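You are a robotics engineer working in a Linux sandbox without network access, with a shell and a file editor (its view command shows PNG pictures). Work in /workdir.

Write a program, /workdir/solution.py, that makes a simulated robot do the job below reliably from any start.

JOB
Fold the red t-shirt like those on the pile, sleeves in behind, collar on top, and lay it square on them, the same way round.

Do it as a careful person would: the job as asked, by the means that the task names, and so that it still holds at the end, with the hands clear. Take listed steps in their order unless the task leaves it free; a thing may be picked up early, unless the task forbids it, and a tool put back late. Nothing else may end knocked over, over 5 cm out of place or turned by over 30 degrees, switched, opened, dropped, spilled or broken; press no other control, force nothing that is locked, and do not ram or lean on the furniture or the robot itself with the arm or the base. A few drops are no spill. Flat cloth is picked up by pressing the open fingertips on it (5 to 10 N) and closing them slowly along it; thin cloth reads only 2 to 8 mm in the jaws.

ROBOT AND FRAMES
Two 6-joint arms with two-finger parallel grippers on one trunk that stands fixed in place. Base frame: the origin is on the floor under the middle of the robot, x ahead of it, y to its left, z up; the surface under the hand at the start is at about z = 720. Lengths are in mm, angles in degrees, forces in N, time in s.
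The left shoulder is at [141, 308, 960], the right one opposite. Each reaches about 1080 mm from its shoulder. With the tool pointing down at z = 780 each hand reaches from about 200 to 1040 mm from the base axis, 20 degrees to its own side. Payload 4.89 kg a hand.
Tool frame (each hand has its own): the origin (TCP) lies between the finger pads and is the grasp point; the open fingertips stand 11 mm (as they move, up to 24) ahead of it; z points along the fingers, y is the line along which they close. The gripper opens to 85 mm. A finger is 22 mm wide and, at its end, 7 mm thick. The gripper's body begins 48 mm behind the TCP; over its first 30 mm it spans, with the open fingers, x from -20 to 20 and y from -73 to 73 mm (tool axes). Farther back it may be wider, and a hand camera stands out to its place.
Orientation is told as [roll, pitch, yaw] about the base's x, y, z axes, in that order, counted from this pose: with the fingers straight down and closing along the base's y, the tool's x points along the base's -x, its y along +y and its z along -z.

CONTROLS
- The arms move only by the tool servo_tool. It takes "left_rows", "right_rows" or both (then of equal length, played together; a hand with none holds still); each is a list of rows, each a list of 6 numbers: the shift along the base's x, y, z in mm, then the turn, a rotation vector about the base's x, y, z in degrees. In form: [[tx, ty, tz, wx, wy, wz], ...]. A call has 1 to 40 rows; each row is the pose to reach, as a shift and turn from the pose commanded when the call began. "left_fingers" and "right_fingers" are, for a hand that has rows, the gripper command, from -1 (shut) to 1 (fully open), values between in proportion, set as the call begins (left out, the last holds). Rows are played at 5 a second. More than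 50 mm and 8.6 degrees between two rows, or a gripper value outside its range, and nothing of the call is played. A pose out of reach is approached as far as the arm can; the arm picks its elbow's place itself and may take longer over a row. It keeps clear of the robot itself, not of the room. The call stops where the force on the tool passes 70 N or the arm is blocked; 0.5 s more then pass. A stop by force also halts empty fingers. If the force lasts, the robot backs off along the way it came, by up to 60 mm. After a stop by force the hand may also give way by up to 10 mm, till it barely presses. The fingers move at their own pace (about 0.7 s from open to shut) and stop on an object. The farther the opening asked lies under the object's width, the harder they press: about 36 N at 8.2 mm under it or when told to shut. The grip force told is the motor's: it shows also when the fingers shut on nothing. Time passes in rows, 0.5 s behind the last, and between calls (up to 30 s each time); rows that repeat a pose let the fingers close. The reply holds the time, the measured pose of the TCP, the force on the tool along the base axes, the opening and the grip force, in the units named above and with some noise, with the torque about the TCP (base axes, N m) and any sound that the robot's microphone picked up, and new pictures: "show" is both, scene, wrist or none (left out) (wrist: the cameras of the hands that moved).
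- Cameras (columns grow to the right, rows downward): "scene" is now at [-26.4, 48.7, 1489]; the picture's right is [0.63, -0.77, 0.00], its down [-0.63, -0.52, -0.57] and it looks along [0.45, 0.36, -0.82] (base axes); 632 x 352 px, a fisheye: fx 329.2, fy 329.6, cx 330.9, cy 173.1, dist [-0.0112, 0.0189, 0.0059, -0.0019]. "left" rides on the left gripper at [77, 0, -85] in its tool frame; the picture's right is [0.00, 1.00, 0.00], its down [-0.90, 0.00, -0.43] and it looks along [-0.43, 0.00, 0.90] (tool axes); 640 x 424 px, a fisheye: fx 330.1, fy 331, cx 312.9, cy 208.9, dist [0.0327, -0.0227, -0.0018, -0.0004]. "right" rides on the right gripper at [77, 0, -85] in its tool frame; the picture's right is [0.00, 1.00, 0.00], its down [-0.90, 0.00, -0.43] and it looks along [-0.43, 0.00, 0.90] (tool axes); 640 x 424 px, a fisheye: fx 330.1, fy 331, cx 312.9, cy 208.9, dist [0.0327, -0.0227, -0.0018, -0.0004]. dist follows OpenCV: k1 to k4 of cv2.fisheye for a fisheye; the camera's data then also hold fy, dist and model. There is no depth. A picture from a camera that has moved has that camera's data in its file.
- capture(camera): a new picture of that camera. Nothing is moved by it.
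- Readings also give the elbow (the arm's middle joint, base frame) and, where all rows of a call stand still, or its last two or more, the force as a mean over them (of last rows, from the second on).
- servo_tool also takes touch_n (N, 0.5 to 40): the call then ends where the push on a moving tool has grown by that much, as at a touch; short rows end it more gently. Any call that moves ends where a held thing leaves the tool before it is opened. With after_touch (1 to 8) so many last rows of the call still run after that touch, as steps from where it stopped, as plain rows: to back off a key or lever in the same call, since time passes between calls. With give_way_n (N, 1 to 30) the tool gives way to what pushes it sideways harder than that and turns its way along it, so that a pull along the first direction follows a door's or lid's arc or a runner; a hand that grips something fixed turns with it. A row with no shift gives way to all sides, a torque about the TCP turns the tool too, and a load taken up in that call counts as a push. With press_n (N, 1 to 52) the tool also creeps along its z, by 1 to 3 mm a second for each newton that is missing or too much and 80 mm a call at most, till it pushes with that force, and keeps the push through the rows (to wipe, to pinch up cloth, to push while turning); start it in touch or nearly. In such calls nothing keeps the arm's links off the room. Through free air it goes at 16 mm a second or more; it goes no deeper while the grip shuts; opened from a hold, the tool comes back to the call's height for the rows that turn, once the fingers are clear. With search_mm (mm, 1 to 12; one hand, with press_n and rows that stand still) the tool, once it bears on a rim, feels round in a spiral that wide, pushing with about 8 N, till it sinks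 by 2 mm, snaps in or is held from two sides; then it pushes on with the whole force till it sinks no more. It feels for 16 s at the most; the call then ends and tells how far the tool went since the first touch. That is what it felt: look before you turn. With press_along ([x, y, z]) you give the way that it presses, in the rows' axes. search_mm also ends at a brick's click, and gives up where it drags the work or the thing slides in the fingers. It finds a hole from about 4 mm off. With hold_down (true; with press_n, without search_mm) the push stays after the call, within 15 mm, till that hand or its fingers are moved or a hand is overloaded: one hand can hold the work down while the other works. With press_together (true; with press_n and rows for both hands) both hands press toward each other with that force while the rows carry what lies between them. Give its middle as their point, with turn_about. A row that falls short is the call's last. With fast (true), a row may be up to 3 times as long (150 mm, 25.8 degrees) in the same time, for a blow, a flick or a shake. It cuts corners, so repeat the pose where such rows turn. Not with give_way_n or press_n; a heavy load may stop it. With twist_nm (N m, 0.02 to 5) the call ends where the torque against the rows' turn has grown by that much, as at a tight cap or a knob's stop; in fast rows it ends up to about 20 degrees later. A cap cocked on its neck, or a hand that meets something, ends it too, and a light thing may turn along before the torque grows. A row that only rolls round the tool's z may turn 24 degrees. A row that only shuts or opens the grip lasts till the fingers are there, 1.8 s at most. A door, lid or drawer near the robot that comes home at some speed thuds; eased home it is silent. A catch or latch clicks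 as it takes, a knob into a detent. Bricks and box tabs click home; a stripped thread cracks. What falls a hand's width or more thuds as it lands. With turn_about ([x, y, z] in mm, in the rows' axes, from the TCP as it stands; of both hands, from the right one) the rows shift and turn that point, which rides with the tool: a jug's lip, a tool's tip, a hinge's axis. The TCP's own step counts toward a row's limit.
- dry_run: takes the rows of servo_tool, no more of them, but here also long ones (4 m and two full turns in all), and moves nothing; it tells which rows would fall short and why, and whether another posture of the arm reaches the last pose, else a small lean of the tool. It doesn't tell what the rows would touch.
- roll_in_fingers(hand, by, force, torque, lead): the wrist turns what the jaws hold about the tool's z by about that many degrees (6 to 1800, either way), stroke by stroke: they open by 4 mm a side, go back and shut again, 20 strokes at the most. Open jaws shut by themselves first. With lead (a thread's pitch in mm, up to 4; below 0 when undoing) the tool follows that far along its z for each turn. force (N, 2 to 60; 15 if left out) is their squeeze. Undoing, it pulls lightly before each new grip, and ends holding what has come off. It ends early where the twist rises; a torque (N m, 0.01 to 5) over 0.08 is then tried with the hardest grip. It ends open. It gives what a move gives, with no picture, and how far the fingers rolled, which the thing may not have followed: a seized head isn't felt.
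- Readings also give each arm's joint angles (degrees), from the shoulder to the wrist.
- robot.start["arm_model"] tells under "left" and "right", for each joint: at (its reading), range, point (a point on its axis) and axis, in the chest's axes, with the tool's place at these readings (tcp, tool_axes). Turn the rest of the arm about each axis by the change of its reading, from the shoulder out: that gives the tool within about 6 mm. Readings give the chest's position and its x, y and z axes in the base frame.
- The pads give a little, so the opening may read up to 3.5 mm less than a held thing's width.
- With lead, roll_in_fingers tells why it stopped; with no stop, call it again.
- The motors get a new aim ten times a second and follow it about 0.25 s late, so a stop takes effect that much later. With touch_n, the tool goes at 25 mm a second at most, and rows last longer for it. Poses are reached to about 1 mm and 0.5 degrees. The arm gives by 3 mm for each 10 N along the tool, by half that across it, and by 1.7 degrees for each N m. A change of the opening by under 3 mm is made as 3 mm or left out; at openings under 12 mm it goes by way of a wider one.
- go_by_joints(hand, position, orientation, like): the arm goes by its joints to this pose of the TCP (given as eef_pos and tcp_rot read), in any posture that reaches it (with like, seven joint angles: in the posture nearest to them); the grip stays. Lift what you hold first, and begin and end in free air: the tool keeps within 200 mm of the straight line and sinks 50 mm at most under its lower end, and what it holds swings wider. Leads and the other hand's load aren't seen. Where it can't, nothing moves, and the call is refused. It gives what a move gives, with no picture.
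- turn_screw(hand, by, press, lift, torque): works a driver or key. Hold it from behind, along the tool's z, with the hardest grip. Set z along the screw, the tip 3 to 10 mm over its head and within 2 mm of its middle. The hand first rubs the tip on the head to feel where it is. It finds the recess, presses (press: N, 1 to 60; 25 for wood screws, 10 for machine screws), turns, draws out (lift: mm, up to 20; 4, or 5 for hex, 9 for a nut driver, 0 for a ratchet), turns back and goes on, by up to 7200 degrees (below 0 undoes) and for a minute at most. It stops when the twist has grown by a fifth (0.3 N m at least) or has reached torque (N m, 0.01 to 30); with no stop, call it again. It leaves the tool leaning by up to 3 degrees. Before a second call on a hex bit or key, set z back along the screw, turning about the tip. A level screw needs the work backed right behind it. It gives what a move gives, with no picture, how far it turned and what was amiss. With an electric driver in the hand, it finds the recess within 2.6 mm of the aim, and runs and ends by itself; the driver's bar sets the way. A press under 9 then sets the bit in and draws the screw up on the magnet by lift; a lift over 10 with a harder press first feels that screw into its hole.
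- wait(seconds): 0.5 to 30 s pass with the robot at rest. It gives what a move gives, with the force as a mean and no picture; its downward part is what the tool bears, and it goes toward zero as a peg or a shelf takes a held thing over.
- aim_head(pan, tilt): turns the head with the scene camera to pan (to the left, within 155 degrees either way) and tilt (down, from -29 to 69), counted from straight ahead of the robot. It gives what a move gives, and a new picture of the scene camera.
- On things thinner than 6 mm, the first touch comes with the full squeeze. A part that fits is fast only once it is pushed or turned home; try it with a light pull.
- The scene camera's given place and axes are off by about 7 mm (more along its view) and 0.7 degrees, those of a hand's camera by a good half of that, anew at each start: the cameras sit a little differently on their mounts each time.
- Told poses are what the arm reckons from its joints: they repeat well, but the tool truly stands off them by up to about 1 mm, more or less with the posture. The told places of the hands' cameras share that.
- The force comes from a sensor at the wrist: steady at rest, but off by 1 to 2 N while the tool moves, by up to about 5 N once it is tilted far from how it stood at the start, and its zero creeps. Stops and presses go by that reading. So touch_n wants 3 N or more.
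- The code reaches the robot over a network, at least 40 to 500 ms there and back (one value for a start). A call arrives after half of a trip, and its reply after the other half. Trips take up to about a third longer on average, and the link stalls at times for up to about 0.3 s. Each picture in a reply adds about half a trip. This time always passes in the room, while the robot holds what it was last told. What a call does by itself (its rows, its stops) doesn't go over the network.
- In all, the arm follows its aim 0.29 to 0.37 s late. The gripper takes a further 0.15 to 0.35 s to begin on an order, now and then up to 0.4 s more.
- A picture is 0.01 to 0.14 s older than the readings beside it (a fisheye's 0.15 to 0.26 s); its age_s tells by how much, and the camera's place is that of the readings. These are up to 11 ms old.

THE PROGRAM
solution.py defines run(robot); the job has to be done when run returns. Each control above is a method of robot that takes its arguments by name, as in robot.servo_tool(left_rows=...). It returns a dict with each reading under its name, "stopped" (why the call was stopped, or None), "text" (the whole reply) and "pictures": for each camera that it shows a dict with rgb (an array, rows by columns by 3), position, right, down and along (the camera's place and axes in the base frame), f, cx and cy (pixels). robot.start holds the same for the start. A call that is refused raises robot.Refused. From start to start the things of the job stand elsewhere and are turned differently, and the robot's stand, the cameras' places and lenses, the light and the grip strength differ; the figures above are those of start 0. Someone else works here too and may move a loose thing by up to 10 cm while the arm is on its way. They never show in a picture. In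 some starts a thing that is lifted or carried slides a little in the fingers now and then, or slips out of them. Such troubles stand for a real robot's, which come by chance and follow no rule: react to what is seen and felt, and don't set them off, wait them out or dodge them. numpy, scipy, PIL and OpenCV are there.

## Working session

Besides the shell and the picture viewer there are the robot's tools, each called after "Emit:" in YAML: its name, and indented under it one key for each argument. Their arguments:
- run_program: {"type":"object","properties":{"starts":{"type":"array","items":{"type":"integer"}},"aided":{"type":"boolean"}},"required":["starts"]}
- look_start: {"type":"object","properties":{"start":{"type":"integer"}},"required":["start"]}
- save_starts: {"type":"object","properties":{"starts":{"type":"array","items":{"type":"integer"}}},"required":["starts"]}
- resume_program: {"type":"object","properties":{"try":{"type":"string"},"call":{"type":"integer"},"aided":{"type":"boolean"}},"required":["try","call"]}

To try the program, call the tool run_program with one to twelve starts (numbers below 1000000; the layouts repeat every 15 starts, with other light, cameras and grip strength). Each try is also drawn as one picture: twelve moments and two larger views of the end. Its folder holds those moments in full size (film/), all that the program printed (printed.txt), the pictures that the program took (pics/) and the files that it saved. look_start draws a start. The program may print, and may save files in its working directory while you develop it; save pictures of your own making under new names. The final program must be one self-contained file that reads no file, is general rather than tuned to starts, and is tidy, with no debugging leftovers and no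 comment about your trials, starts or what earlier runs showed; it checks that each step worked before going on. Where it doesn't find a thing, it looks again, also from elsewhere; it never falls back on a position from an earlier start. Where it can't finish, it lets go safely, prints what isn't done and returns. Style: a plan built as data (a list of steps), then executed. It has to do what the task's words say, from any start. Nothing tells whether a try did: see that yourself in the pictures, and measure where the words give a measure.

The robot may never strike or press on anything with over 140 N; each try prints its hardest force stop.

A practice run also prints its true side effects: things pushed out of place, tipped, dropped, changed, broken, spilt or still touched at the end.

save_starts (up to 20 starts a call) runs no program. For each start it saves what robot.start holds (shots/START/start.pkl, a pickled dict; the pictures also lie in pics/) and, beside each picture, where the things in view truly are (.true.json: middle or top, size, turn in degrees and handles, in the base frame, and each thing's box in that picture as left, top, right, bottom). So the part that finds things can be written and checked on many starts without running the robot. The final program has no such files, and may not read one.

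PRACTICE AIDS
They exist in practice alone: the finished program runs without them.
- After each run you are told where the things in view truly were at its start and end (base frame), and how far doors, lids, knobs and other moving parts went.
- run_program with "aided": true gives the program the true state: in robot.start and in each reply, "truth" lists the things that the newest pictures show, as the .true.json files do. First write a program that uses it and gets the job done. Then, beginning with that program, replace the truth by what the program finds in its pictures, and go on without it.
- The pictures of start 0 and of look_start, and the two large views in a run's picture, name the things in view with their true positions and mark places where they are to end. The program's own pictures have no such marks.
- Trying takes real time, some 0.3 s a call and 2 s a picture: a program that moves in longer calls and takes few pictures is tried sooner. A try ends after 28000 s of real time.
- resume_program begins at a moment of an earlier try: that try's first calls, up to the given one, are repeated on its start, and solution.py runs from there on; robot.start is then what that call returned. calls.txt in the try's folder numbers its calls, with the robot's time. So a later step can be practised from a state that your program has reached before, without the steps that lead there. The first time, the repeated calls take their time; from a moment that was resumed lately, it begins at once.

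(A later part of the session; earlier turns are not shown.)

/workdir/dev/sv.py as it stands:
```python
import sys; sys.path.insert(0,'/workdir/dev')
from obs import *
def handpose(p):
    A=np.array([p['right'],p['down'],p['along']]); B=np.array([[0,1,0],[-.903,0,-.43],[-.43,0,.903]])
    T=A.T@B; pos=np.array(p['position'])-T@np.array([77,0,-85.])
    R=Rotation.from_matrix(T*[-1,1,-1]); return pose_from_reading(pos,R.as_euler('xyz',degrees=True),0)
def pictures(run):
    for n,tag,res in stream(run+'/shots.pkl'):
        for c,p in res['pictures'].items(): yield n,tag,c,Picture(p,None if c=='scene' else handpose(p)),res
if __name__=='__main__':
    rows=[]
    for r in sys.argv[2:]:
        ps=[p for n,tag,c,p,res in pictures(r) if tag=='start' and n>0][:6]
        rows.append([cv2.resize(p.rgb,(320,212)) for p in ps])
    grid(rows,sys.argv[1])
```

```bash
cd /workdir && cat src/70_job*; cat dev/full.py dev/rec.py dev/build.py dev/mockall.sh
```

```text
# ---------------------------------------------------------------- the job

class Job:
    """The steps of the job. Each ends with a look at the shirt, and raises Trouble if it didn't work."""

    MOVES = 22           # at most this many moves go into spreading the shirt out
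    SIZE_SLACK = 25.0    # how far a neat shirt's size and edges may be off the pile's
    STICKING_OUT = 15.0

    def __init__(self, robot):
        self.hands = Hands(robot)
        self.room, self.eyes = self.hands.room, Eyes(self.hands)
        self.handling, self.pattern = Handling(self.hands, self.eyes), Pattern()
        self.shirt = None    # as last seen
        self.frame = None    # from the middle of its hem to its collar, once it lies flat
        self.laid = None     # on the part that was last held, facing the rest
        self.moves = []
        self.chance = np.random.default_rng(0)

    def look(self, near=None, z=TABLE + 5):
        self.shirt = self.eyes.shirt(self.shirt.middle if near is None else near, z)

    def look_again(self):
        """After a mishap: see where the shirt is now, and keep its frame with it."""
        before = self.shirt
        if before is not None:
            self.look(z=before.view.z)
        if self.frame is not None:
            self.frame = Frame(self.frame.origin + self.shirt.middle - before.middle, self.frame.forward)

    # Finding things

    def survey(self):
        hands, eyes, room = self.hands, self.eyes, self.room
        room.middle = eyes.spot_shirt(eyes.first_pictures)
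        hands.move({hand: [hands.arms[hand].leaning_to_reach(raised(hands.at[hand], 1150))] for hand in HANDS})
        pictures = eyes.look_round()
        room.set_mat(eyes.mat(pictures))
        near, pile = eyes.spot_shirt(pictures), eyes.spot_pile(pictures)
        room.pile_top = self.handling.feel_height(pile, TABLE + 110)
        for hand in HANDS:
            eyes.calibrate(hand, near)
        room.pile = eyes.pile(pile)
        self.look(near)

    # Spreading the shirt out

    def spread_out(self):
        """Handle the shirt till it lies flat and face up, where and how it can be folded."""
        self.moves.append(None)
        while (choice := self.next_move()) is not None:
            if sum(move is not None for move in self.moves) >= self.MOVES:
                raise Trouble("the shirt does not come to lie flat")
            self.moves.append(choice[0])
            try:
                self.laid = choice[0](*choice[1:])
            except Trouble:
                self.moves.append(None)
                self.handling.put_down()
                self.look()
            else:
                self.look(self.laid.at(200))

    def next_move(self):
        """The move that gets most out of how the shirt lies, with its arguments; None if it is ready to be folded."""
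        shirt, outline, moves = self.shirt, self.shirt.outline, self.moves
        if shirt.depth(self.room.pile.origin[None])[0] > 0:
            return (self.take_off_pile,)
        body, hem_score = self.pattern.find_hem(outline)
        self.frame = self.flat_frame(body) if hem_score > 0.7 else None
        face_up, hem_holds = shirt.print_area > 1000, moves[-4:].count(self.hold_by_hem)
        if self.frame is not None and face_up and moves[-1] == self.hold_by_hem:
            if hem_holds > 1 or self.fold_room(self.frame) > -5:
                return None
        if moves[-4:].count(None) < 2:
            if self.frame is not None and not face_up:
                return self.hold_by_sleeves, self.frame, True
            if (self.frame is not None or hem_score > 0.8) and hem_holds < 3:
                return self.hold_by_hem, body
            top, sleeve_score, side = self.pattern.find_sleeve(outline)
            sleeve, opposite = (top.at(*Pattern.TIP * (1, s)) for s in (side, -side))
            missing = norm(outline.nearest_corner(opposite) - opposite)
            shows = sleeve_score > 0.85 and missing < 130 or sleeve_score > 0.7 and missing < 60 and hem_score < 0.6
            if shows and moves[-3:].count(self.hold_by_sleeves) < 2:
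                return self.hold_by_sleeves, top, not face_up
            if moves[-1] == self.draw_out:
                head = outline.farthest(-self.laid.forward)
                tail = outline.ring[np.argmax(norm(outline.ring - head))]
                if norm(tail - head) > 440:
                    return self.hold_by_ends, head, tail
                if moves[-3:].count(self.draw_out) < 3:
                    return self.draw_out, tail
            elif sleeve_score > 0.76:
                return self.draw_out, outline.nearest_corner(sleeve)
            elif moves[-1] == self.hold_by_ends and moves.count(self.hold_by_ends) % 3:
                return self.draw_out, outline.farthest(self.laid.forward)
        tips = shirt.tips()[:3 if self.draw_out in moves else 1]
        return self.draw_out, tips[self.chance.integers(len(tips))]

    def neck(self, frame):
        """The middle of the neck near where this frame has it, or None if the outline doesn't show it there."""
        outline, chosen = self.shirt.outline, self.pattern.chosen
        frame = self.pattern.refit(outline, frame, chosen(("neck", "shoulder")))
        return frame.at(*Pattern.NAPE) if self.pattern.agreement(outline, frame, chosen(("neck",))) > 0.7 else None

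    def flat_frame(self, body):
        """The frame from hem to collar, or None if the shirt doesn't lie flat between them."""
        nape = self.neck(body)
        if nape is None or (abs(body.local(nape) - Pattern.NAPE) > (22, 25)).any() or self.shirt.area < 118000:
            return None
        return Frame(body.origin, unit(nape - body.origin))

    def off_course(self, forward):
        """By how much the collar points away from the way that is best for the move onto the pile."""
        return abs(wrap(bearing(forward) - np.clip(bearing(self.room.pile.forward), -20, 20)))

    def fold_room(self, frame):
        """The least room that the hands have in any fold of a shirt that lies flat in this frame."""
        low, high, room = TABLE + 24, TABLE + 190, self.room
        folds = [np.minimum.reduce([room.for_two([frame.at(15, across * side), frame.at(384, across * side)], z)
                                    for across, z in ((120, low), (-60, high))]) for side in (1, -1)]
        folds.append(room.for_lift([(frame, 200, low), (frame, 390, high + 60)]))
        return np.min(np.max(folds, 1), 0)

    def handiness(self, frame):
        """Rates a flat shirt's frame, from 0 down: by the room for its folds and by its way round."""
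        room = self.fold_room(frame)
        return 0.4 * np.minimum(room - 25, 0) + 2 * np.minimum(room, 0) - np.clip(0.4 * (self.off_course(frame.forward) - 15), 0, 35)

    def hem_room(self, frame):
        return self.room.for_two([frame.at(0, side * Pattern.HEM[1]) for side in (1, -1)], TABLE + 24)

    def whim(self, frame):
        """A liking for some direction, which grows with the moves made, so that the same moves don't repeat for ever."""
        return min(4 * max(len(self.moves) - 7, 0), 30) * dot(frame.forward, heading(137.5 * len(self.moves)))

    def draw_out(self, tip):
        grip, out = self.shirt.inside(tip, 20)
        return self.handling.lay_out(self.shirt, grip, bearing(out))

    def take_off_pile(self):
        pile = self.room.pile
        places = pile.at(*np.array([(60, 40), (60, -40), (0, 0)]).T)
        laid = self.handling.lay_out(self.shirt, places[np.argmax(self.shirt.depth(places) > 0)], bearing(pile.forward))
        self.room.pile = self.eyes.pile(pile.origin)
        return laid

    def hold_by_ends(self, *tips):
        """The ends of a shirt drawn out long are a sleeve and the opposite corner of the hem. This bares the other sleeve."""
        grips = [(grip, bearing(out)) for grip, out in map(self.shirt.inside, tips)]
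        return self.handling.spread(self.shirt, grips, 470, 350, 0, lambda laid: np.minimum(self.room.for_two(
            [laid.at(150, 220), laid.at(150, -220)], HOVER_Z).max(0) - 50, 0) + self.whim(laid))

    def hold_by_sleeves(self, frame, flip):
        """This lays the body flat and bares both corners of the hem."""
        tips = [self.shirt.outline.nearest_corner(frame.at(*Pattern.TIP * (1, side))) for side in (1, -1)]
        grips = [(grip, bearing(out) + 90) for grip, out in map(self.shirt.inside, tips)]

        def wanted(laid):
            body = Frame(laid.at(330), -laid.forward)
            return np.minimum(self.hem_room(body).max(0) - 30, 0) - 0.2 * np.maximum(self.off_course(body.forward) - 45, 0) + self.whim(laid)

        return self.handling.spread(self.shirt, grips, 440, 350, 100 if flip else -100, wanted)

    def hold_by_hem(self, frame):
        """This lays the shoulders and the collar flat as well."""
        grips = []
        for side in (1, -1):
            out = unit(frame.at(-1, side) - frame.origin)
            grips.append((self.shirt.outline.nearest(frame.at(0, side * Pattern.HEM[1]) + 25 * out) - 18 * out, bearing(out)))
        return self.handling.spread(self.shirt, grips, 290, 440, -np.inf, lambda laid: self.handiness(laid) + self.whim(laid))

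    # Folding

    def fold_side(self, side, drag):
        """Fold one side with its sleeve in behind."""
        frame, half = self.frame, self.room.pile.size[1] / 2 - 4
        length = frame.local(self.shirt.outline.ring)[:, 0].max()
        low, high = frame.at(15, side * (half - 1)), frame.at(length - 44, side * (half - 3))
        line = Frame((low + high) / 2, -side * left_of(unit(high - low)))
        self.handling.follow(self.shirt, fold_track(line, 170, 162, drag, 12), np.array([0.5, -0.5]) * norm(high - low), 40)
        self.look()

        outline = self.shirt.outline
        edge, sticking_out = outline.edge(frame, -line.forward, ((25, -400), (length - 70, 400)))
        frame = Frame(edge.at(-half), -side * left_of(edge.forward))
        hem, _ = outline.edge(frame, -frame.forward, ((-300, -half), (-100, half)))
        self.frame = Frame(frame.at(frame.local(hem.origin)[0]), frame.forward)
        nape = self.neck(self.frame)
        if sticking_out > self.STICKING_OUT or nape is None or abs(self.frame.local(nape)[1]) > 22:
            raise Trouble("the side is not folded straight")

    def folded(self, forward):
        """The rectangle round the folded shirt, with this way to the front."""
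        ring = self.shirt.outline.ring
        shape = Rectangle.fitted(ring).facing(forward).reaching(ring)
        if shape.distance(ring).max() > self.STICKING_OUT:
            raise Trouble("something sticks out of the folded shirt")
        return shape

    def stack(self):
        """Fold the lower half in behind and lay the shirt on the pile, by way of the mat if both hands don't get there."""
        room = self.room
        room.pile = self.eyes.pile(room.pile.origin)
        for _ in range(4):
            shape = self.folded(self.frame.forward)
            if abs(shape.size[1] - room.pile.size[1]) > self.SIZE_SLACK:
                raise Trouble("the shirt is not as wide as the pile")
            if self.lift(shape, room.pile, room.pile_top) or self.haul(shape):
                return self.look(room.pile.origin, room.pile_top + 14)
            self.stop_over(shape)
        raise NoRoom("the hands don't get the shirt onto the pile")

    def cross_fold(self, shape):
        """The line on which to take up a shirt that is, or is to be, folded in half."""
        return Frame(shape.at(max(shape.size[0] / 2 - self.room.pile.size[0], 22 - shape.size[0] / 2)), shape.forward)

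    def lift(self, shape, goal, floor):
        """Lift the shirt by its cross fold with both hands and drape it over a rectangle. Tells whether there was room."""
        offset = max(shape.size[1] / 2 - 24, 64)
        try:
            self.handling.follow(self.shirt, lift_track(self.cross_fold(shape), goal, floor), (offset, -offset), 56)
        except NoRoom:
            return False
        return True

    def lift_room(self, line, goal, floor):
        rim, high = goal.size[0] / 2, floor + goal.size[0] + 20
        room = self.room.for_lift([(line, 0, TABLE + 24), (line, 190, high), (goal, rim + 40, high), (goal, -rim - 10, floor + 46)])
        return np.where(dot(line.forward, goal.forward) > -0.4, room.max(0), -100)

    def haul(self, shape):
        """Draw a wholly folded shirt onto the pile with one hand. Tells whether there was a gentle way."""
        if shape.size[0] < 1.3 * self.room.pile.size[0]:
            for way in sorted(Haul.all_from(shape, self.room), key=lambda way: -way.merit)[:4]:
                if way.merit > -55:
                    with contextlib.suppress(NoRoom):
                        self.handling.follow(self.shirt, way.track(), (0.0,), 70)
                        return True
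        return False

    def stop_over(self, shape):
        """Lay the shirt, folded in half, where on the mat it has the best way on to the pile."""
        room, pile = self.room, self.room.pile
        xy, angle = room.places()
        places = Rectangle(xy, heading(angle), *pile.size)
        free = np.min([room.for_cloth(places.at(*corner)) for corner in places.local_corners()], 0) > 25
        free &= places.forward @ shape.forward > -0.4
        places = Rectangle(xy[free], places.forward[free], *pile.size)
        line = self.cross_fold(shape)
        there = self.lift_room(Frame(line.origin[None], line.forward[None]), places, TABLE)
        onward = np.max([np.minimum(self.lift_room(self.cross_fold(places), Rectangle(pile.origin[None], pile.forward[None], *pile.size), room.pile_top) - 10, 0) * 3,
                         *(way.merit for way in Haul.all_from(places, room))], 0)
        score = np.maximum(onward, -60) - 0.1 * self.off_course(places.forward) + 0.3 * np.minimum(there - 25, 0) + 2 * np.minimum(there, 0)
        for i in np.argsort(-score)[[0, 1, 3, 7, 15, 30]]:
            goal = Rectangle(places.origin[i], places.forward[i], *pile.size)
            if self.lift(shape, goal, TABLE):
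                self.frame = Frame(goal.origin, goal.forward)
                return self.look(goal.origin, TABLE + 14)
        raise NoRoom("the hands have no room to fold the shirt in half")

    def inspect(self):
        pile, shirt = self.room.pile, self.shirt
        packet = self.folded(pile.forward)
        edges = abs(pile.local(packet.corners()) - pile.local(pile.corners()))
        if max(abs(packet.size - pile.size).max(), edges.max()) > self.SIZE_SLACK:
            raise Trouble("the shirt does not lie square on the pile")
        if shirt.print_area < 1000:
            raise Trouble("the front of the shirt is not on top")


# ---------------------------------------------------------------- the plan

Step = collections.namedtuple("Step", "name action arguments again_from")
ATTEMPTS = 5


def plan(job):
    """The steps in their order. A step that fails names the one from which the work is taken up again."""
    return [
        Step("find the mat, the pile and the shirt", job.survey, (), 0),
        Step("spread the shirt out, face up", job.spread_out, (), 1),
        Step("fold its left side in behind", job.fold_side, (1, 25), 1),
        Step("fold its right side in behind", job.fold_side, (-1, 0), 1),
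        Step("fold it in half and lay it on the pile", job.stack, (), 1),
        Step("see that it lies neatly", job.inspect, (), 1),
    ]


def carry_out(job, steps, index=0):
    """Do the steps. Gives those that are not done."""
    failures, upset = 0, False
    while index < len(steps) and failures < ATTEMPTS:
        step = steps[index]
        try:
            if upset:
                job.look_again()
            step.action(*step.arguments)
            index, upset = index + 1, False
        except (Trouble, job.hands.robot.Refused) as trouble:
            print(f"Could not {step.name}: {trouble}.")
            job.handling.put_down()
            index = index if isinstance(trouble, Missed) else step.again_from
            failures, upset = failures + 1, True
    return steps[index:]


def run(robot):
    job = Job(robot)
    left = carry_out(job, plan(job))
    print("Not done: " + "; ".join(step.name for step in left) + "." if left else "The folded shirt lies on the pile.")

CAP=380
_run=run
def run(robot):
    robot=Rec(robot); guarded(lambda:_run(robot))

# ======== practice only
import pickle, time, sys, traceback
_log=open('log.txt','w'); _obs=open('obs.pkl','wb'); np.set_printoptions(precision=1,suppress=True,linewidth=200)
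def log(*a): print(*a,file=_log,flush=True)
class Rec:
    def __init__(s,robot):
        global REC; REC=s
        s._r=robot; s.start=robot.start; s.Refused=robot.Refused; s.tag='start'; s.t0=time.time(); s.n=0; s.truth=None; s.t=robot.start.get('t'); s.all={}
        s.f=open('shots.pkl','wb'); s.keep('start',robot.start)
    def keep(s,name,res):
        for t in res.get('truth') or []:
            s.all[t['name']]=t
            if 'red' in t['name']: s.truth=t
        if res.get('pictures'): pickle.dump((s.n,s.tag,res),s.f); s.f.flush()
    def __getattr__(s,name):
        def call(**k):
            res=getattr(s._r,name)(**k)
            if name=='dry_run': log('   dry:',res['text'][:400].replace('\n',' / ')); return res
            s.n+=1; s.keep(name,res); s.t=res.get('t',s.t)
            if 'left_eef_pos' in res:
                o=' '.join(f'{a}={round(v,2) if isinstance(v,float) else v}' for a,v in k.items() if 'rows' not in a and a!='fast').replace('_fingers','')
                f=lambda v:' '.join(f'{x:.0f}' for x in v)
                st=res['stopped'] or ''
                log(f"#{s.n} [{time.time()-s.t0:.0f}] t={res['t']} n={max([len(v) for a,v in k.items() if 'rows' in a] or [0])} {o} {'touch' if 'as much as' in st else 'STOP '+st[:200] if st else ''}",
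                    *[f"|{h[0]} {f(res[h+'_eef_pos'][:2])} {res[h+'_eef_pos'][2]} r {f(res[h+'_tcp_rot'])} F {f(res[h+'_force'])} w{res[h+'_gripper_width']}" for h in HANDS if h+'_rows' in k])
                extra=[l for l in res['text'].split('\n') if not l.startswith(('t:','left_','right_','chest','head','stopped')) and 'joints allow' not in l and l.strip() and 'picture' not in l]
                if extra: log('     ',' / '.join(extra)[:300])
            return res
        return call
_LAST=[]
def _keep(cls):
    init=cls.__init__
    def f(s,pictures,*a): init(s,pictures,*a); s.pictures=pictures
    cls.__init__=f
_keep(TopView)
class Late(BaseException): pass
def _fmt(x):
    if isinstance(x,Rectangle): return f'R({x.origin.round(1)} {bearing(x.forward):.1f} {x.size.round(1)})'
    if isinstance(x,Frame): return f'F({x.origin.round(1)} {bearing(x.forward):.1f})'
    if isinstance(x,tuple): return '('+' '.join(map(_fmt,x))+')'
    if isinstance(x,(float,np.floating)): return f'{x:.2f}'
    if isinstance(x,np.ndarray): return str(x) if x.size<7 else ''
    return str(x) if isinstance(x,(int,str,np.bool_,type(None))) else ''
def _trace(cls,name,tag=True):
    f=getattr(cls,name)
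    def g(s,*a,**k):
        if tag: REC.tag=name; log('>>',name,*map(_fmt,a))
        try: r=f(s,*a,**k)
        except Trouble as e: log('!! trouble in',name,e); raise
        if r is not None or not tag: log('  =',name,_fmt(r))
        return r
    setattr(cls,name,g)
def _looked(f):
    def g(s,*a,**k):
        r=f(s,*a,**k); sh=s.shirt; T=REC.truth
        log('OBS',REC.tag,REC.n,sh.middle,'area',sh.area,'print',sh.print_area,{k:v for k,v in (T or {}).items() if k not in('name','corners','box')})
        pickle.dump((REC.tag,REC.n,[vars(p) for p in sh.view.pictures],T,dict(z=sh.view.z,middle=sh.middle,pile=s.room.pile.corners(),top=s.room.pile_top)),_obs); _obs.flush()
        F=lambda f:None if f is None else [*f.origin.round(1).tolist(),round(float(bearing(f.forward)),2),*getattr(f,'size',np.zeros(0)).round(1).tolist()]
        log('CTX',REC.n,dict(at=s.hands.at['left'][:3].round().tolist(),right=s.hands.at['right'][:3].round().tolist(),error={h:v.round(2).tolist() for h,v in s.eyes.error.items()},mat=F(s.room.mat),pile=F(s.room.pile),top=float(s.room.pile_top),near=sh.middle.round().tolist(),z=float(sh.view.z),frame=F(s.frame),laid=F(s.laid),moves=[m and m.__func__.label for m in s.moves]))
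        if REC.t>CAP: raise Late()
        return r
    return g
CAP=1e9
Job.look=_looked(Job.look)
for _n in [n for n in vars(Job) if not n.endswith('room') and n.startswith(('hold_','fold_','turn_','survey','draw_','stack','stop_','haul','lift','take_','inspect','smooth','square'))]: _trace(Job,_n); getattr(Job,_n).label=_n
for _c,_ns in ((Job,'neck flat_frame folded'),(Eyes,'mat pile has_moved spot_pile'),(Handling,'feel_height put_down'),(Hands,'can_follow'),(Pattern,'find_sleeve'),(Outline,'edge')):
    for _n in _ns.split(): _trace(_c,_n,False)
_fh=Pattern.find_hem
def _find_hem(o): r=_fh(o); log('  = find_hem',_fmt(r)); return r
Pattern.find_hem=staticmethod(_find_hem)
_tr=Haul.track
def _track(s): log('  haul merit',_fmt(float(s.merit)),'side',s.side,'from',s.line[0],'yaws',(bearing(s.behind)-s.slant)[::2]); return _tr(s)
Haul.track=_track
def resumed(robot):
    """a Job for a resumed try, from the embedded context"""
    now=robot.wait(seconds=0.5); c=min(CTX,key=lambda c:norm(np.array(c['at'])-now['left_eef_pos'])+norm(np.array(c.get('right',now['right_eef_pos']))-now['right_eef_pos'])); log('context',c)
    p=dict(rgb=np.zeros((9,9,3),'u1'),position=np.zeros(3),right=[1,0,0],down=[0,1,0],along=[0,0,1],f=9,cx=4,cy=4)
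    robot.start=dict(now,arm_model=ARM_MODEL,pictures={h:p for h in (*HANDS,'scene')}); robot.start['chest position']=[0,0,960.]
    J=Job(robot); J.eyes.mount={h:np.array([77.,0,-85]) for h in HANDS}; J.eyes.error={h:np.array(v) for h,v in c['error'].items()}
    R=lambda q:q and (Rectangle(q[:2],heading(q[2]),*q[3:]) if q[3:] else Frame(q[:2],heading(q[2]))); J.room.set_mat(R(c['mat'])); J.room.pile=R(c['pile']); J.room.pile_top=c.get('top',762.)
    J.frame,J.laid=R(c.get('frame')),R(c.get('laid')); J.moves=[m and getattr(J,m) for m in c.get('moves',[])]
    return J,c
def guarded(f):
    try: f()
    except Late: log('LATE'); print('late')
    except Exception: log(traceback.format_exc()); print(traceback.format_exc()[-600:])
    log('TRUTH',{k:(t['centre'],t.get('yaw')) for k,t in REC.all.items()}); print('t',REC.t)
"""build.py [dev file] [run:call[:var]]... : solution.py = src (+ recorder + dev file + resume contexts)"""
import sys,glob,re,pickle,ast,numpy as np
src=''.join(open(f).read() for f in sorted(glob.glob('/workdir/src/*.py')))
if len(sys.argv)>1:
    src+=open('/workdir/dev/rec.py').read(); ctx=[]
    for a in sys.argv[2:]:
        run,call,*var=a.split(':'); L=open(f'/workdir/runs/{run}/log.txt').read(); call=int(call)
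        m=re.search(rf'^CTX {call} (.*)',L,re.M)
        if m: c=ast.literal_eval(m.group(1))
        else:
            sys.path.insert(0,'/workdir/dev'); from sv import *
            allp=[q for q in pictures('/workdir/runs/'+run) if q[0]<30]; E=Eyes.__new__(Eyes); E.room=Room({}); M=E.mat([q[3] for q in allp if q[1]=='start' and q[0]>0][:6])
            t=[t for q in allp for t in q[4].get('truth',[]) if 'teal' in t['name']][0]
            err=eval(re.search(r'^cal (.*)',L,re.M).group(1),{'array':list}); T=[o[3] for o in observations('/workdir/runs/'+run) if o[1]==call][0]
            at=[float(x) for x in re.search(rf'^#{call-2} .*\|l (\S+) (\S+) (\S+)',L,re.M).groups()]
            c=dict(at=at,error=err,mat=[*M.origin.round().tolist(),float(bearing(M.forward)),*M.size.round().tolist()],pile=[*t['centre'][:2],t['yaw']+90,216,175],near=T['centre'][:2])
        c['var']=eval(f'dict({":".join(var)})'); ctx.append(c)
    S=pickle.load(open('/workdir/shots/0/start.pkl','rb'))
    src+=f"\nCTX={ctx!r}\nARM_MODEL={S['arm_model']!r}\n"+open(sys.argv[1]).read()
open('/workdir/solution.py','w').write(src)
#!/bin/bash
# mockall.sh starts... : two at a time
export OMP_NUM_THREADS=1 OPENBLAS_NUM_THREADS=1
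printf '%s\n' "$@" | xargs -P2 -I{} sh -c 'python3 /workdir/dev/mock.py {} > /tmp/mock/out{}.txt 2>&1'
for s in "$@"; do cat /tmp/mock/out$s.txt | sed 's/   spread//g' | tr '\n' ' ' | sed 's/   tight/\n   tight/g; s/The folded shirt lies on the pile./OK/' | cut -c1-${W:-230}; echo; done
```

```bash
cd /workdir && sed -i 's/^CAP=380/CAP=520/' dev/full.py && python3 dev/build.py dev/full.py && time W=400 dev/mockall.sh 0 5 2 8 11 15 30 20
```

```text
start 0  470 [793. 325.] 165.0; 440 [753. 285.] 180.0; 290 [353.  85.] 30.0;OK t 183.8 stops 0 cpu 20 

start 5  470 [851. 236.] 165.0; 440 [851. 196.] 165.0; 290 [411. 196.] 0.0;OK t 188.0 stops 0 cpu 23 

start 2  470 [ 400. -233.] 0.0; 440 [ 520. -313.] 60.0; 290 [400. -73.] -15.0;OK t 199.2 stops 1 -50.58 cpu 19 

start 8  470 [ 376. -320.] 15.0; 440 [ 336. -360.] 15.0; 290 [ 656. -320.] 135.0;OK t 207.4 stops 1 -43.41 cpu 18 

start 11  470 [ 367. -378.] 15.0; 440 [ 327. -378.] 15.0; 290 [ 647. -418.] 135.0;OK t 201.4 stops 1 -44.85 cpu 22 

start 15  470 [793. 325.] 165.0; 440 [793. 325.] 165.0; 290 [353.  85.] 30.0;OK t 182.6 stops 0 cpu 23 

start 30  470 [793. 325.] 165.0; 440 [393. 365.] -15.0; 290 [793. 205.] 180.0;OK t 203.8 stops 1 -37.72 cpu 29 

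start 20  470 [851. 236.] 165.0; 440 [851. 236.] 165.0; 290 [411. 196.] 0.0;OK t 187.0 stops 0 cpu 22 

real	1m34.966s
user	2m55.622s
sys	0m4.190s
```

Emit:
run_program:
  starts: [15,17,20,23,26,18,19,27,25,28,16,21]
  aided: true

```text
start 15: the program ran to its end; ended at 544 s after 236 calls; force stops 0; side effects: none; picture: runs/022_start15/film.png
truly, at the start (base frame, mm): red t-shirt middle [660.0, 274.0, 746.0], its own corners (two of the hem, then the upper outer ends) [[677.0, 267.0, 721.0], [647.0, 326.0, 721.0], [628.0, 364.0, 725.0], [721.0, 197.0, 721.0]], the middle of its top edge [667.0, 389.0, 721.0], 24% lying open; folded teal t-shirt middle [822.0, -91.0, 751.0], turned -85.0 degrees; folded yellow t-shirt middle [823.0, -85.0, 730.0], turned -87.0 degrees
truly, at the end (base frame, mm): red t-shirt middle [406.0, 527.0, 733.0], its own corners (two of the hem, then the upper outer ends) [[434.0, 521.0, 754.0], [417.0, 796.0, 746.0], [506.0, 521.0, 721.0], [391.0, 305.0, 721.0]], the middle of its top edge [389.0, 411.0, 736.0], 42% lying open
Could not see that it lies neatly: something sticks out of the folded shirt.
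late
t 543.4

start 17: the program ran to its end; ended at 535 s after 257 calls; force stops 0; side effects: none; picture: runs/022_start17/film.png
truly, at the start (base frame, mm): red t-shirt middle [587.0, -317.0, 746.0], its own corners (two of the hem, then the upper outer ends) [[601.0, -330.0, 721.0], [589.0, -264.0, 721.0], [581.0, -223.0, 725.0], [624.0, -409.0, 721.0]], the middle of its top edge [626.0, -209.0, 721.0], 24% lying open; folded teal t-shirt middle [384.0, -684.0, 751.0], turned -145.0 degrees; folded yellow t-shirt middle [382.0, -683.0, 730.0], turned -147.0 degrees
truly, at the end (base frame, mm): red t-shirt middle [644.0, -302.0, 725.0], its own corners (two of the hem, then the upper outer ends) [[735.0, -34.0, 725.0], [571.0, -261.0, 727.0], [754.0, -505.0, 743.0], [455.0, -179.0, 721.0]], the middle of its top edge [524.0, -425.0, 722.0], 64% lying open
Could not see that it lies neatly: the shirt does not lie square on the pile.
Could not fold its left side in behind: the side is not folded straight.
late
t 534.3

start 20: the program ran to its end; ended at 284 s after 138 calls; force stops 0; side effects: none; picture: runs/022_start20/film.png
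truly, at the start (base frame, mm): red t-shirt middle [763.0, 280.0, 746.0], its own corners (two of the hem, then the upper outer ends) [[782.0, 278.0, 721.0], [735.0, 325.0, 721.0], [704.0, 354.0, 725.0], [846.0, 226.0, 721.0]], the middle of its top edge [734.0, 391.0, 721.0], 24% lying open; folded teal t-shirt middle [826.0, -187.0, 751.0], turned -77.0 degrees
truly, at the end (base frame, mm): red t-shirt middle [820.0, -196.0, 775.0], its own corners (two of the hem, then the upper outer ends) [[899.0, -110.0, 771.0], [908.0, -218.0, 774.0], [870.0, -172.0, 781.0], [867.0, -194.0, 779.0]], the middle of its top edge [926.0, -185.0, 763.0], 30% lying open
The folded shirt lies on the pile.
t 283.9

start 23: the program ran to its end; ended at 281 s after 137 calls; force stops 0; side effects: none; picture: runs/022_start23/film.png
truly, at the start (base frame, mm): red t-shirt middle [440.0, -408.0, 746.0], its own corners (two of the hem, then the upper outer ends) [[452.0, -423.0, 721.0], [454.0, -356.0, 721.0], [454.0, -314.0, 725.0], [457.0, -505.0, 721.0]], the middle of its top edge [501.0, -310.0, 721.0], 24% lying open; folded teal t-shirt middle [218.0, -752.0, 751.0], turned -145.0 degrees; folded yellow t-shirt middle [216.0, -752.0, 730.0], turned -148.0 degrees
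truly, at the end (base frame, mm): red t-shirt middle [214.0, -753.0, 773.0], its own corners (two of the hem, then the upper outer ends) [[305.0, -812.0, 769.0], [188.0, -863.0, 768.0], [262.0, -789.0, 778.0], [228.0, -783.0, 770.0]], the middle of its top edge [275.0, -849.0, 763.0], 30% lying open
The folded shirt lies on the pile.
t 280.1

start 26: the program ran to its end; ended at 542 s after 255 calls; force stops 0; side effects: none; picture: runs/022_start26/film.png
truly, at the start (base frame, mm): red t-shirt middle [566.0, -467.0, 746.0], its own corners (two of the hem, then the upper outer ends) [[573.0, -485.0, 721.0], [595.0, -422.0, 721.0], [609.0, -382.0, 725.0], [552.0, -565.0, 721.0]], the middle of its top edge [655.0, -393.0, 721.0], 24% lying open
truly, at the end (base frame, mm): red t-shirt middle [467.0, -395.0, 732.0], its own corners (two of the hem, then the upper outer ends) [[389.0, -124.0, 736.0], [512.0, -374.0, 736.0], [542.0, -593.0, 724.0], [378.0, -434.0, 745.0]], the middle of its top edge [533.0, -538.0, 738.0], 38% lying open
Could not fold its left side in behind: the hands have no room for this fold.
Could not fold its left side in behind: the side is not folded straight.
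late
t 541.9

start 18: the program ran to its end; ended at 235 s after 123 calls; force stops 0; side effects: none; picture: runs/022_start18/film.png
truly, at the start (base frame, mm): red t-shirt middle [680.0, 63.0, 746.0], its own corners (two of the hem, then the upper outer ends) [[696.0, 53.0, 721.0], [674.0, 116.0, 721.0], [659.0, 155.0, 725.0], [731.0, -22.0, 721.0]], the middle of its top edge [701.0, 176.0, 721.0], 24% lying open; folded teal t-shirt middle [609.0, -300.0, 751.0], turned -92.0 degrees; folded yellow t-shirt middle [607.0, -299.0, 730.0], turned -94.0 degrees
truly, at the end (base frame, mm): red t-shirt middle [602.0, -302.0, 773.0], its own corners (two of the hem, then the upper outer ends) [[699.0, -245.0, 767.0], [685.0, -360.0, 776.0], [661.0, -273.0, 776.0], [650.0, -313.0, 767.0]], the middle of its top edge [716.0, -312.0, 763.0], 30% lying open
The folded shirt lies on the pile.
t 234.2

start 19: the program ran to its end; ended at 539 s after 239 calls; force stops 0; side effects: none; picture: runs/022_start19/film.png
truly, at the start (base frame, mm): red t-shirt middle [610.0, 98.0, 746.0], its own corners (two of the hem, then the upper outer ends) [[629.0, 94.0, 721.0], [587.0, 146.0, 721.0], [560.0, 179.0, 725.0], [686.0, 34.0, 721.0]], the middle of its top edge [594.0, 212.0, 721.0], 24% lying open; folded teal t-shirt middle [598.0, -295.0, 751.0], turned -78.0 degrees; folded yellow t-shirt middle [597.0, -286.0, 730.0], turned -80.0 degrees
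truly, at the end (base frame, mm): red t-shirt middle [761.0, 154.0, 727.0], its own corners (two of the hem, then the upper outer ends) [[569.0, 17.0, 738.0], [564.0, 313.0, 732.0], [842.0, 386.0, 724.0], [840.0, -77.0, 733.0]], the middle of its top edge [759.0, 144.0, 726.0], 67% lying open
Could not see that it lies neatly: the shirt does not lie square on the pile.
late
t 538.2

start 27: the program ran to its end; ended at 281 s after 123 calls; force stops 0; side effects: none; picture: runs/022_start27/film.png
truly, at the start (base frame, mm): red t-shirt middle [749.0, 181.0, 746.0], its own corners (two of the hem, then the upper outer ends) [[768.0, 180.0, 721.0], [717.0, 224.0, 721.0], [685.0, 251.0, 725.0], [835.0, 133.0, 721.0]], the middle of its top edge [711.0, 289.0, 721.0], 24% lying open; folded teal t-shirt middle [799.0, -127.0, 751.0], turned -55.0 degrees; folded yellow t-shirt middle [794.0, -129.0, 730.0], turned -58.0 degrees
truly, at the end (base frame, mm): red t-shirt middle [787.0, -137.0, 775.0], its own corners (two of the hem, then the upper outer ends) [[838.0, -35.0, 766.0], [903.0, -129.0, 771.0], [818.0, -87.0, 776.0], [827.0, -130.0, 769.0]], the middle of its top edge [876.0, -69.0, 763.0], 29% lying open
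The folded shirt lies on the pile.
t 279.3

start 25: the program ran to its end; ended at 268 s after 132 calls; force stops 0; side effects: none; picture: runs/022_start25/film.png
truly, at the start (base frame, mm): red t-shirt middle [735.0, 131.0, 746.0], its own corners (two of the hem, then the upper outer ends) [[751.0, 121.0, 721.0], [729.0, 184.0, 721.0], [714.0, 223.0, 725.0], [786.0, 46.0, 721.0]], the middle of its top edge [757.0, 243.0, 721.0], 24% lying open; folded teal t-shirt middle [767.0, -275.0, 751.0], turned -69.0 degrees; folded yellow t-shirt middle [764.0, -271.0, 730.0], turned -71.0 degrees
truly, at the end (base frame, mm): red t-shirt middle [757.0, -285.0, 776.0], its own corners (two of the hem, then the upper outer ends) [[812.0, -223.0, 781.0], [853.0, -294.0, 771.0], [815.0, -244.0, 775.0], [805.0, -279.0, 779.0]], the middle of its top edge [865.0, -251.0, 763.0], 30% lying open
The folded shirt lies on the pile.
t 267.7

start 28: the program ran to its end; ended at 248 s after 127 calls; force stops 0; side effects: none; picture: runs/022_start28/film.png
truly, at the start (base frame, mm): red t-shirt middle [600.0, 145.0, 746.0], its own corners (two of the hem, then the upper outer ends) [[619.0, 140.0, 721.0], [578.0, 193.0, 721.0], [551.0, 226.0, 725.0], [675.0, 80.0, 721.0]], the middle of its top edge [585.0, 259.0, 721.0], 24% lying open; folded teal t-shirt middle [605.0, -297.0, 751.0], turned -66.0 degrees; folded yellow t-shirt middle [602.0, -296.0, 730.0], turned -68.0 degrees
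truly, at the end (base frame, mm): red t-shirt middle [593.0, -307.0, 773.0], its own corners (two of the hem, then the upper outer ends) [[670.0, -233.0, 768.0], [714.0, -338.0, 769.0], [658.0, -272.0, 769.0], [631.0, -326.0, 767.0]], the middle of its top edge [694.0, -248.0, 763.0], 30% lying open
The folded shirt lies on the pile.
t 248.1

start 16: the program ran to its end; ended at 509 s after 249 calls; force stops 0; side effects: none; picture: runs/022_start16/film.png
truly, at the start (base frame, mm): red t-shirt middle [614.0, 126.0, 746.0], its own corners (two of the hem, then the upper outer ends) [[633.0, 125.0, 721.0], [583.0, 169.0, 721.0], [551.0, 197.0, 725.0], [699.0, 76.0, 721.0]], the middle of its top edge [578.0, 235.0, 721.0], 24% lying open; folded teal t-shirt middle [580.0, -340.0, 751.0], turned -96.0 degrees; folded yellow t-shirt middle [579.0, -342.0, 730.0], turned -98.0 degrees
truly, at the end (base frame, mm): red t-shirt middle [567.0, -339.0, 775.0], its own corners (two of the hem, then the upper outer ends) [[673.0, -317.0, 767.0], [656.0, -421.0, 770.0], [624.0, -337.0, 778.0], [610.0, -378.0, 779.0]], the middle of its top edge [678.0, -338.0, 763.0], 29% lying open
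Could not see that it lies neatly: the shirt does not lie square on the pile.
The folded shirt lies on the pile.
t 509.1

start 21: the program ran to its end; ended at 477 s after 247 calls; force stops 0; side effects: none; picture: runs/022_start21/film.png
truly, at the start (base frame, mm): red t-shirt middle [659.0, 150.0, 746.0], its own corners (two of the hem, then the upper outer ends) [[677.0, 144.0, 721.0], [641.0, 200.0, 721.0], [618.0, 235.0, 725.0], [728.0, 79.0, 721.0]], the middle of its top edge [654.0, 265.0, 721.0], 24% lying open; folded teal t-shirt middle [719.0, -170.0, 751.0], turned -105.0 degrees; folded yellow t-shirt middle [717.0, -168.0, 730.0], turned -107.0 degrees
truly, at the end (base frame, mm): red t-shirt middle [595.0, 241.0, 726.0], its own corners (two of the hem, then the upper outer ends) [[789.0, 86.0, 722.0], [842.0, 273.0, 722.0], [568.0, 420.0, 721.0], [503.0, 287.0, 721.0]], the middle of its top edge [404.0, 290.0, 722.0], 71% lying open; folded teal t-shirt middle [719.0, -170.0, 751.0], turned -105.0 degrees; folded yellow t-shirt middle [717.0, -168.0, 730.0], turned -107.0 degrees
Could not fold its left side in behind: the side is not folded straight.
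Could not fold its right side in behind: the fingers shut on nothing.
Could not fold its right side in behind: the fingers shut on nothing.
Could not fold its right side in behind: the fingers shut on nothing.
Could not fold its right side in behind: the fingers shut on nothing.
Not done: fold its right side in behind; fold it in half and lay it on the pile; see that it lies neatly.
t 477.4
```

```bash
cd /workdir && cat dev/sm.py dev/fin.py dev/seq.py && python3 dev/sm.py 022_start{15,17,20,23,26,18,19,27,25,28,16,21}
```

```text
import sys,re
for r in sys.argv[1:]:
    L=open(f'/workdir/runs/{r}/log.txt').read().split('\n'); out=[]; t=0
    for l in L:
        m=re.match(r'#\d+ \[(\d+)\] t=([\d.]+)',l)
        if m: t=float(m.group(2))
        if l.startswith('>> '): out.append(l.split()[1].replace('hold_by_','').replace('_onto_pile','').replace('draw_out','draw').replace('fold_side','side'))
        elif l.startswith('OBS'): m=re.search(r"'lies_open': ([\d.]+)",l); out[-1]+=f"#{l.split()[2]}"+(f"({float(m.group(1))*100:.0f})" if m else '')
        elif l.startswith('!!'):
            s='!'+' '.join(l.split()[4:])[:44]+'!'
            if not out[-1].startswith(s): out.append(s)
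        elif 'has_moved True' in l: out.append('MOVED')
        elif ' STOP ' in l: out.append('STOP['+l.split(' STOP ')[1][:70]+']')
    print(r.split('start')[1],f't={t:.0f}:',' '.join(out)); print()
"""fin.py out RUN... : last view of each run against the true pile"""
import sys,re,ast; sys.path.insert(0,'/workdir/dev')
from sv import *
ims=[]
for r in sys.argv[2:]:
    O=[(o,dict(MORE)) for o in observations('runs/'+r)]; (tag,n,ps,T),M=O[-1]
    t=[t for q in stream(f'runs/{r}/shots.pkl') for t in q[2].get('truth') or [] if 'teal' in t['name']]
    P=Rectangle(t[-1]['centre'][:2],heading(t[-1]['yaw']+90),229,189) if t else Rectangle(M['pile'].mean(0),unit(M['pile'][0]-M['pile'][1]),229,189)
    S=Rectangle(M['pile'].mean(0),unit(M['pile'][0]-M['pile'][1]),norm(M['pile'][0]-M['pile'][1]),norm(M['pile'][1]-M['pile'][2])); row=[]
    if M['z']<760: print(r,'not on the pile'); continue
    for p in ps[:2]:
        sh=Shirt(TopView([p],P.origin,220,772,1.)); L=P.local(sh.outline.ring); K=Rectangle.fitted(sh.outline.ring).facing(P.forward)
        print(r,tag[:8],f"back {L[:,0].min()+114.5:4.0f} front {L[:,0].max()-114.5:4.0f} right {L[:,1].min()+94.5:4.0f} left {L[:,1].max()-94.5:4.0f} fit {K.size.round()} turn {wrap(bearing(K.forward)-bearing(P.forward)):.1f} out {K.distance(sh.outline.ring).max():.0f}",
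          *([f"| true mid {P.local(np.array(T['centre'][:2])).round()} top {T['top_z']} hem {P.local(np.array(T['own_corners'])[:2,:2]).round().tolist()} neck {P.local(np.array(T['neck'][:2])).round()} seen pile {P.local(S.origin).round()} {wrap(bearing(S.forward)-bearing(P.forward)):.1f} {S.size.round()}"] if T and p is ps[0] else []))
    g=np.arange(160,-160,-1.); pts=P.at(g[:,None]+0*g,g[None]+0*g[:,None]); v=TopView(ps,P.origin,240,772,1.); im=cv2.remap(v.rgb,v.cells(pts)[...,::-1].astype('f4'),None,cv2.INTER_LINEAR)
    cv2.rectangle(im,(160-94,160-114),(160+94,160+114),(255,255,255),1); cv2.putText(im,f"{r} #{n}",(2,12),0,.45,(255,255,255))
    if T:
        for c,q in zip(((0,255,255),(0,255,255),(255,255,0),(255,255,0)),T['own_corners']): cv2.circle(im,tuple((160-P.local(np.array(q[:2]))[::-1]).astype(int).tolist()),2,c,-1)
    ims.append(im)
grid([ims[i:i+5] for i in range(0,len(ims),5)],sys.argv[1])
import sys; sys.path.insert(0,'/workdir/dev')
from obs import *
half=float(sys.argv[2]); cell=float(sys.argv[3]); per=int(sys.argv[4]); ims=[]; flat=[]
for r in sys.argv[5:]:
    r,*sel=r.split(':'); row=[]
    for tag,n,ps,T in observations('runs/'+r):
        if sel and not any(tag.startswith(s) for s in sel[0].split(',')): continue
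        z=T['centre'][2] if T else 724
        row.append(tile(ps,T,f"{r.split('start')[1]} {tag[:14]} #{n} {T['lies_open'] if T else ''}",half,cell,z)[0])
    if per<0: flat+=row
    else: ims+=[row[i:i+per] for i in range(0,len(row),per)]
if per<0: ims=[flat[i:i-per] for i in range(0,len(flat),-per)]
grid(ims,sys.argv[1])
15 t=543: survey#27(24) draw#37(49) ends !the hands have no room to lift the shirt by !#42(49) draw#52(46) sleeves#69(56) draw#79(42) ends#96(68) sleeves#113(92) hem#127(90) side#139(75) side#151(55) stack lift#166(33) inspect !something sticks out of the folded shirt!#171(33) take_off_pile#183(37) draw#196(38) draw#206(34) ends#223(46) draw#233(42)

17 t=534: survey#26(24) draw#36(49) ends#50(65) sleeves#67(86) hem#81(88) side#93(71) side#107(55) stack lift haul stop_over lift#121(31) lift haul#131(30) inspect !the shirt does not lie square on the pile!#136(30) take_off_pile#148(40) draw#158(42) ends#175(59) sleeves#192(86) hem#206(88) side#220(71) !the side is not folded straight!#225(71) draw#235(48) ends#252(64)

20 t=284: survey#26(24) draw#36(44) ends#53(62) sleeves#70(66) hem#84(88) side#98(72) side#110(53) stack lift haul stop_over lift#124(31) lift haul#134(30) inspect

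23 t=280: survey#27(24) draw#37(50) ends#54(68) sleeves#71(71) hem#85(89) side#97(73) side#109(55) stack lift haul stop_over lift#123(31) lift haul#133(30) inspect

26 t=542: survey#26(24) draw#36(49) draw#46(36) ends#63(53) draw#73(40) ends#90(62) sleeves STOP[stopped in row 10 (left hand): the arm was blocked (arm near the other] !a move with the shirt was stopped, or the sh!#104(54) sleeves#121(95) hem#135(89) hem#149(87) side !the hands have no room for this fold!#154(87) hem#168(86) side#180(70) !the side is not folded straight!#185(70) draw#195(42) draw#205(39) ends !the fingers shut on nothing!#217(39) draw#227(40) sleeves#244(55) draw#254(38)

18 t=234: survey#26(24) draw#36(41) ends#53(59) sleeves#67(64) hem#81(89) side#93(73) side#105(52) stack lift#120(30) inspect

19 t=538: survey#26(24) draw#36(48) ends#53(71) hem#67(90) sleeves#84(70) hem#98(89) side#110(70) side#122(53) stack lift haul stop_over lift#136(29) lift haul#146(28) inspect !the shirt does not lie square on the pile!#151(28) take_off_pile#163(42) draw#174(34) ends#191(53) draw#201(35) ends#218(56) sleeves#235(67)

27 t=279: survey#26(24) draw#36(45) ends#50(64) sleeves#67(86) hem#81(90) side#94(72) side#106(52) stack lift#120(29) inspect

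25 t=268: survey#26(24) draw#36(41) draw#46(46) ends#60(63) sleeves#77(68) hem#91(89) side#103(74) side#115(50) stack lift#129(30) inspect

28 t=248: survey#26(24) draw#36(52) ends#53(62) sleeves#70(65) hem#84(89) side#98(72) side#110(52) stack lift#124(30) inspect

16 t=509: survey#26(24) draw#36(43) ends#50(62) sleeves#67(68) hem#81(89) side#93(72) side#107(52) stack lift haul stop_over lift#121(30) lift haul#131(30) inspect !the shirt does not lie square on the pile!#136(30) take_off_pile#148(37) draw#158(53) ends#172(63) sleeves#189(69) hem#203(90) side#215(71) side#227(53) stack lift#242(29) inspect

21 t=477: survey#26(24) draw#36(55) ends !the hands have no room to lift the shirt by !#41(55) draw#51(36) ends#68(55) sleeves#82(71) hem#96(90) side#110(71) !the side is not folded straight!#115(71) draw#125(41) ends#139(70) sleeves#156(82) hem#170(89) hem#184(88) side#196(73) side !the fingers shut on nothing!#208(72) side !the fingers shut on nothing!#220(72) side !the fingers shut on nothing!#232(71) side !the fingers shut on nothing!
```

```bash
cd /workdir && python3 dev/fin.py view/a.png 022_start{20,23,18,27,25,28,16} && python3 dev/seq.py view/b.png 200 1.25 -5 022_start{15,17,19,16,20,23}:lift,inspect,stop
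```

```text
022_start20 haul back    3 front   -2 right  -24 left    8 fit [202. 214.] turn -0.3 out 16 | true mid [-8. -7.] top 805.0 hem [[88.0, 59.0], [73.0, -49.0]] neck [ 98. -21.] seen pile [-2. -3.] -0.2 [228. 190.]
022_start20 haul back    6 front   -1 right  -44 left   22 fit [200. 238.] turn -0.4 out 17
022_start23 haul back    2 front    9 right  -29 left    5 fit [212. 205.] turn -5.4 out 10 | true mid [-1. -4.] top 798.0 hem [[99.0, 37.0], [74.0, -88.0]] neck [112.  -9.] seen pile [ 1. -3.] -0.1 [231. 192.]Traceback (most recent call last):
  File "/workdir/dev/fin.py", line 12, in <module>
    sh=Shirt(TopView([p],P.origin,220,772,1.)); L=P.local(sh.outline.ring); K=Rectangle.fitted(sh.outline.ring).facing(P.forward)
  File "<string>", line 714, in __init__
obs.Trouble: the red shirt is not in sight
```

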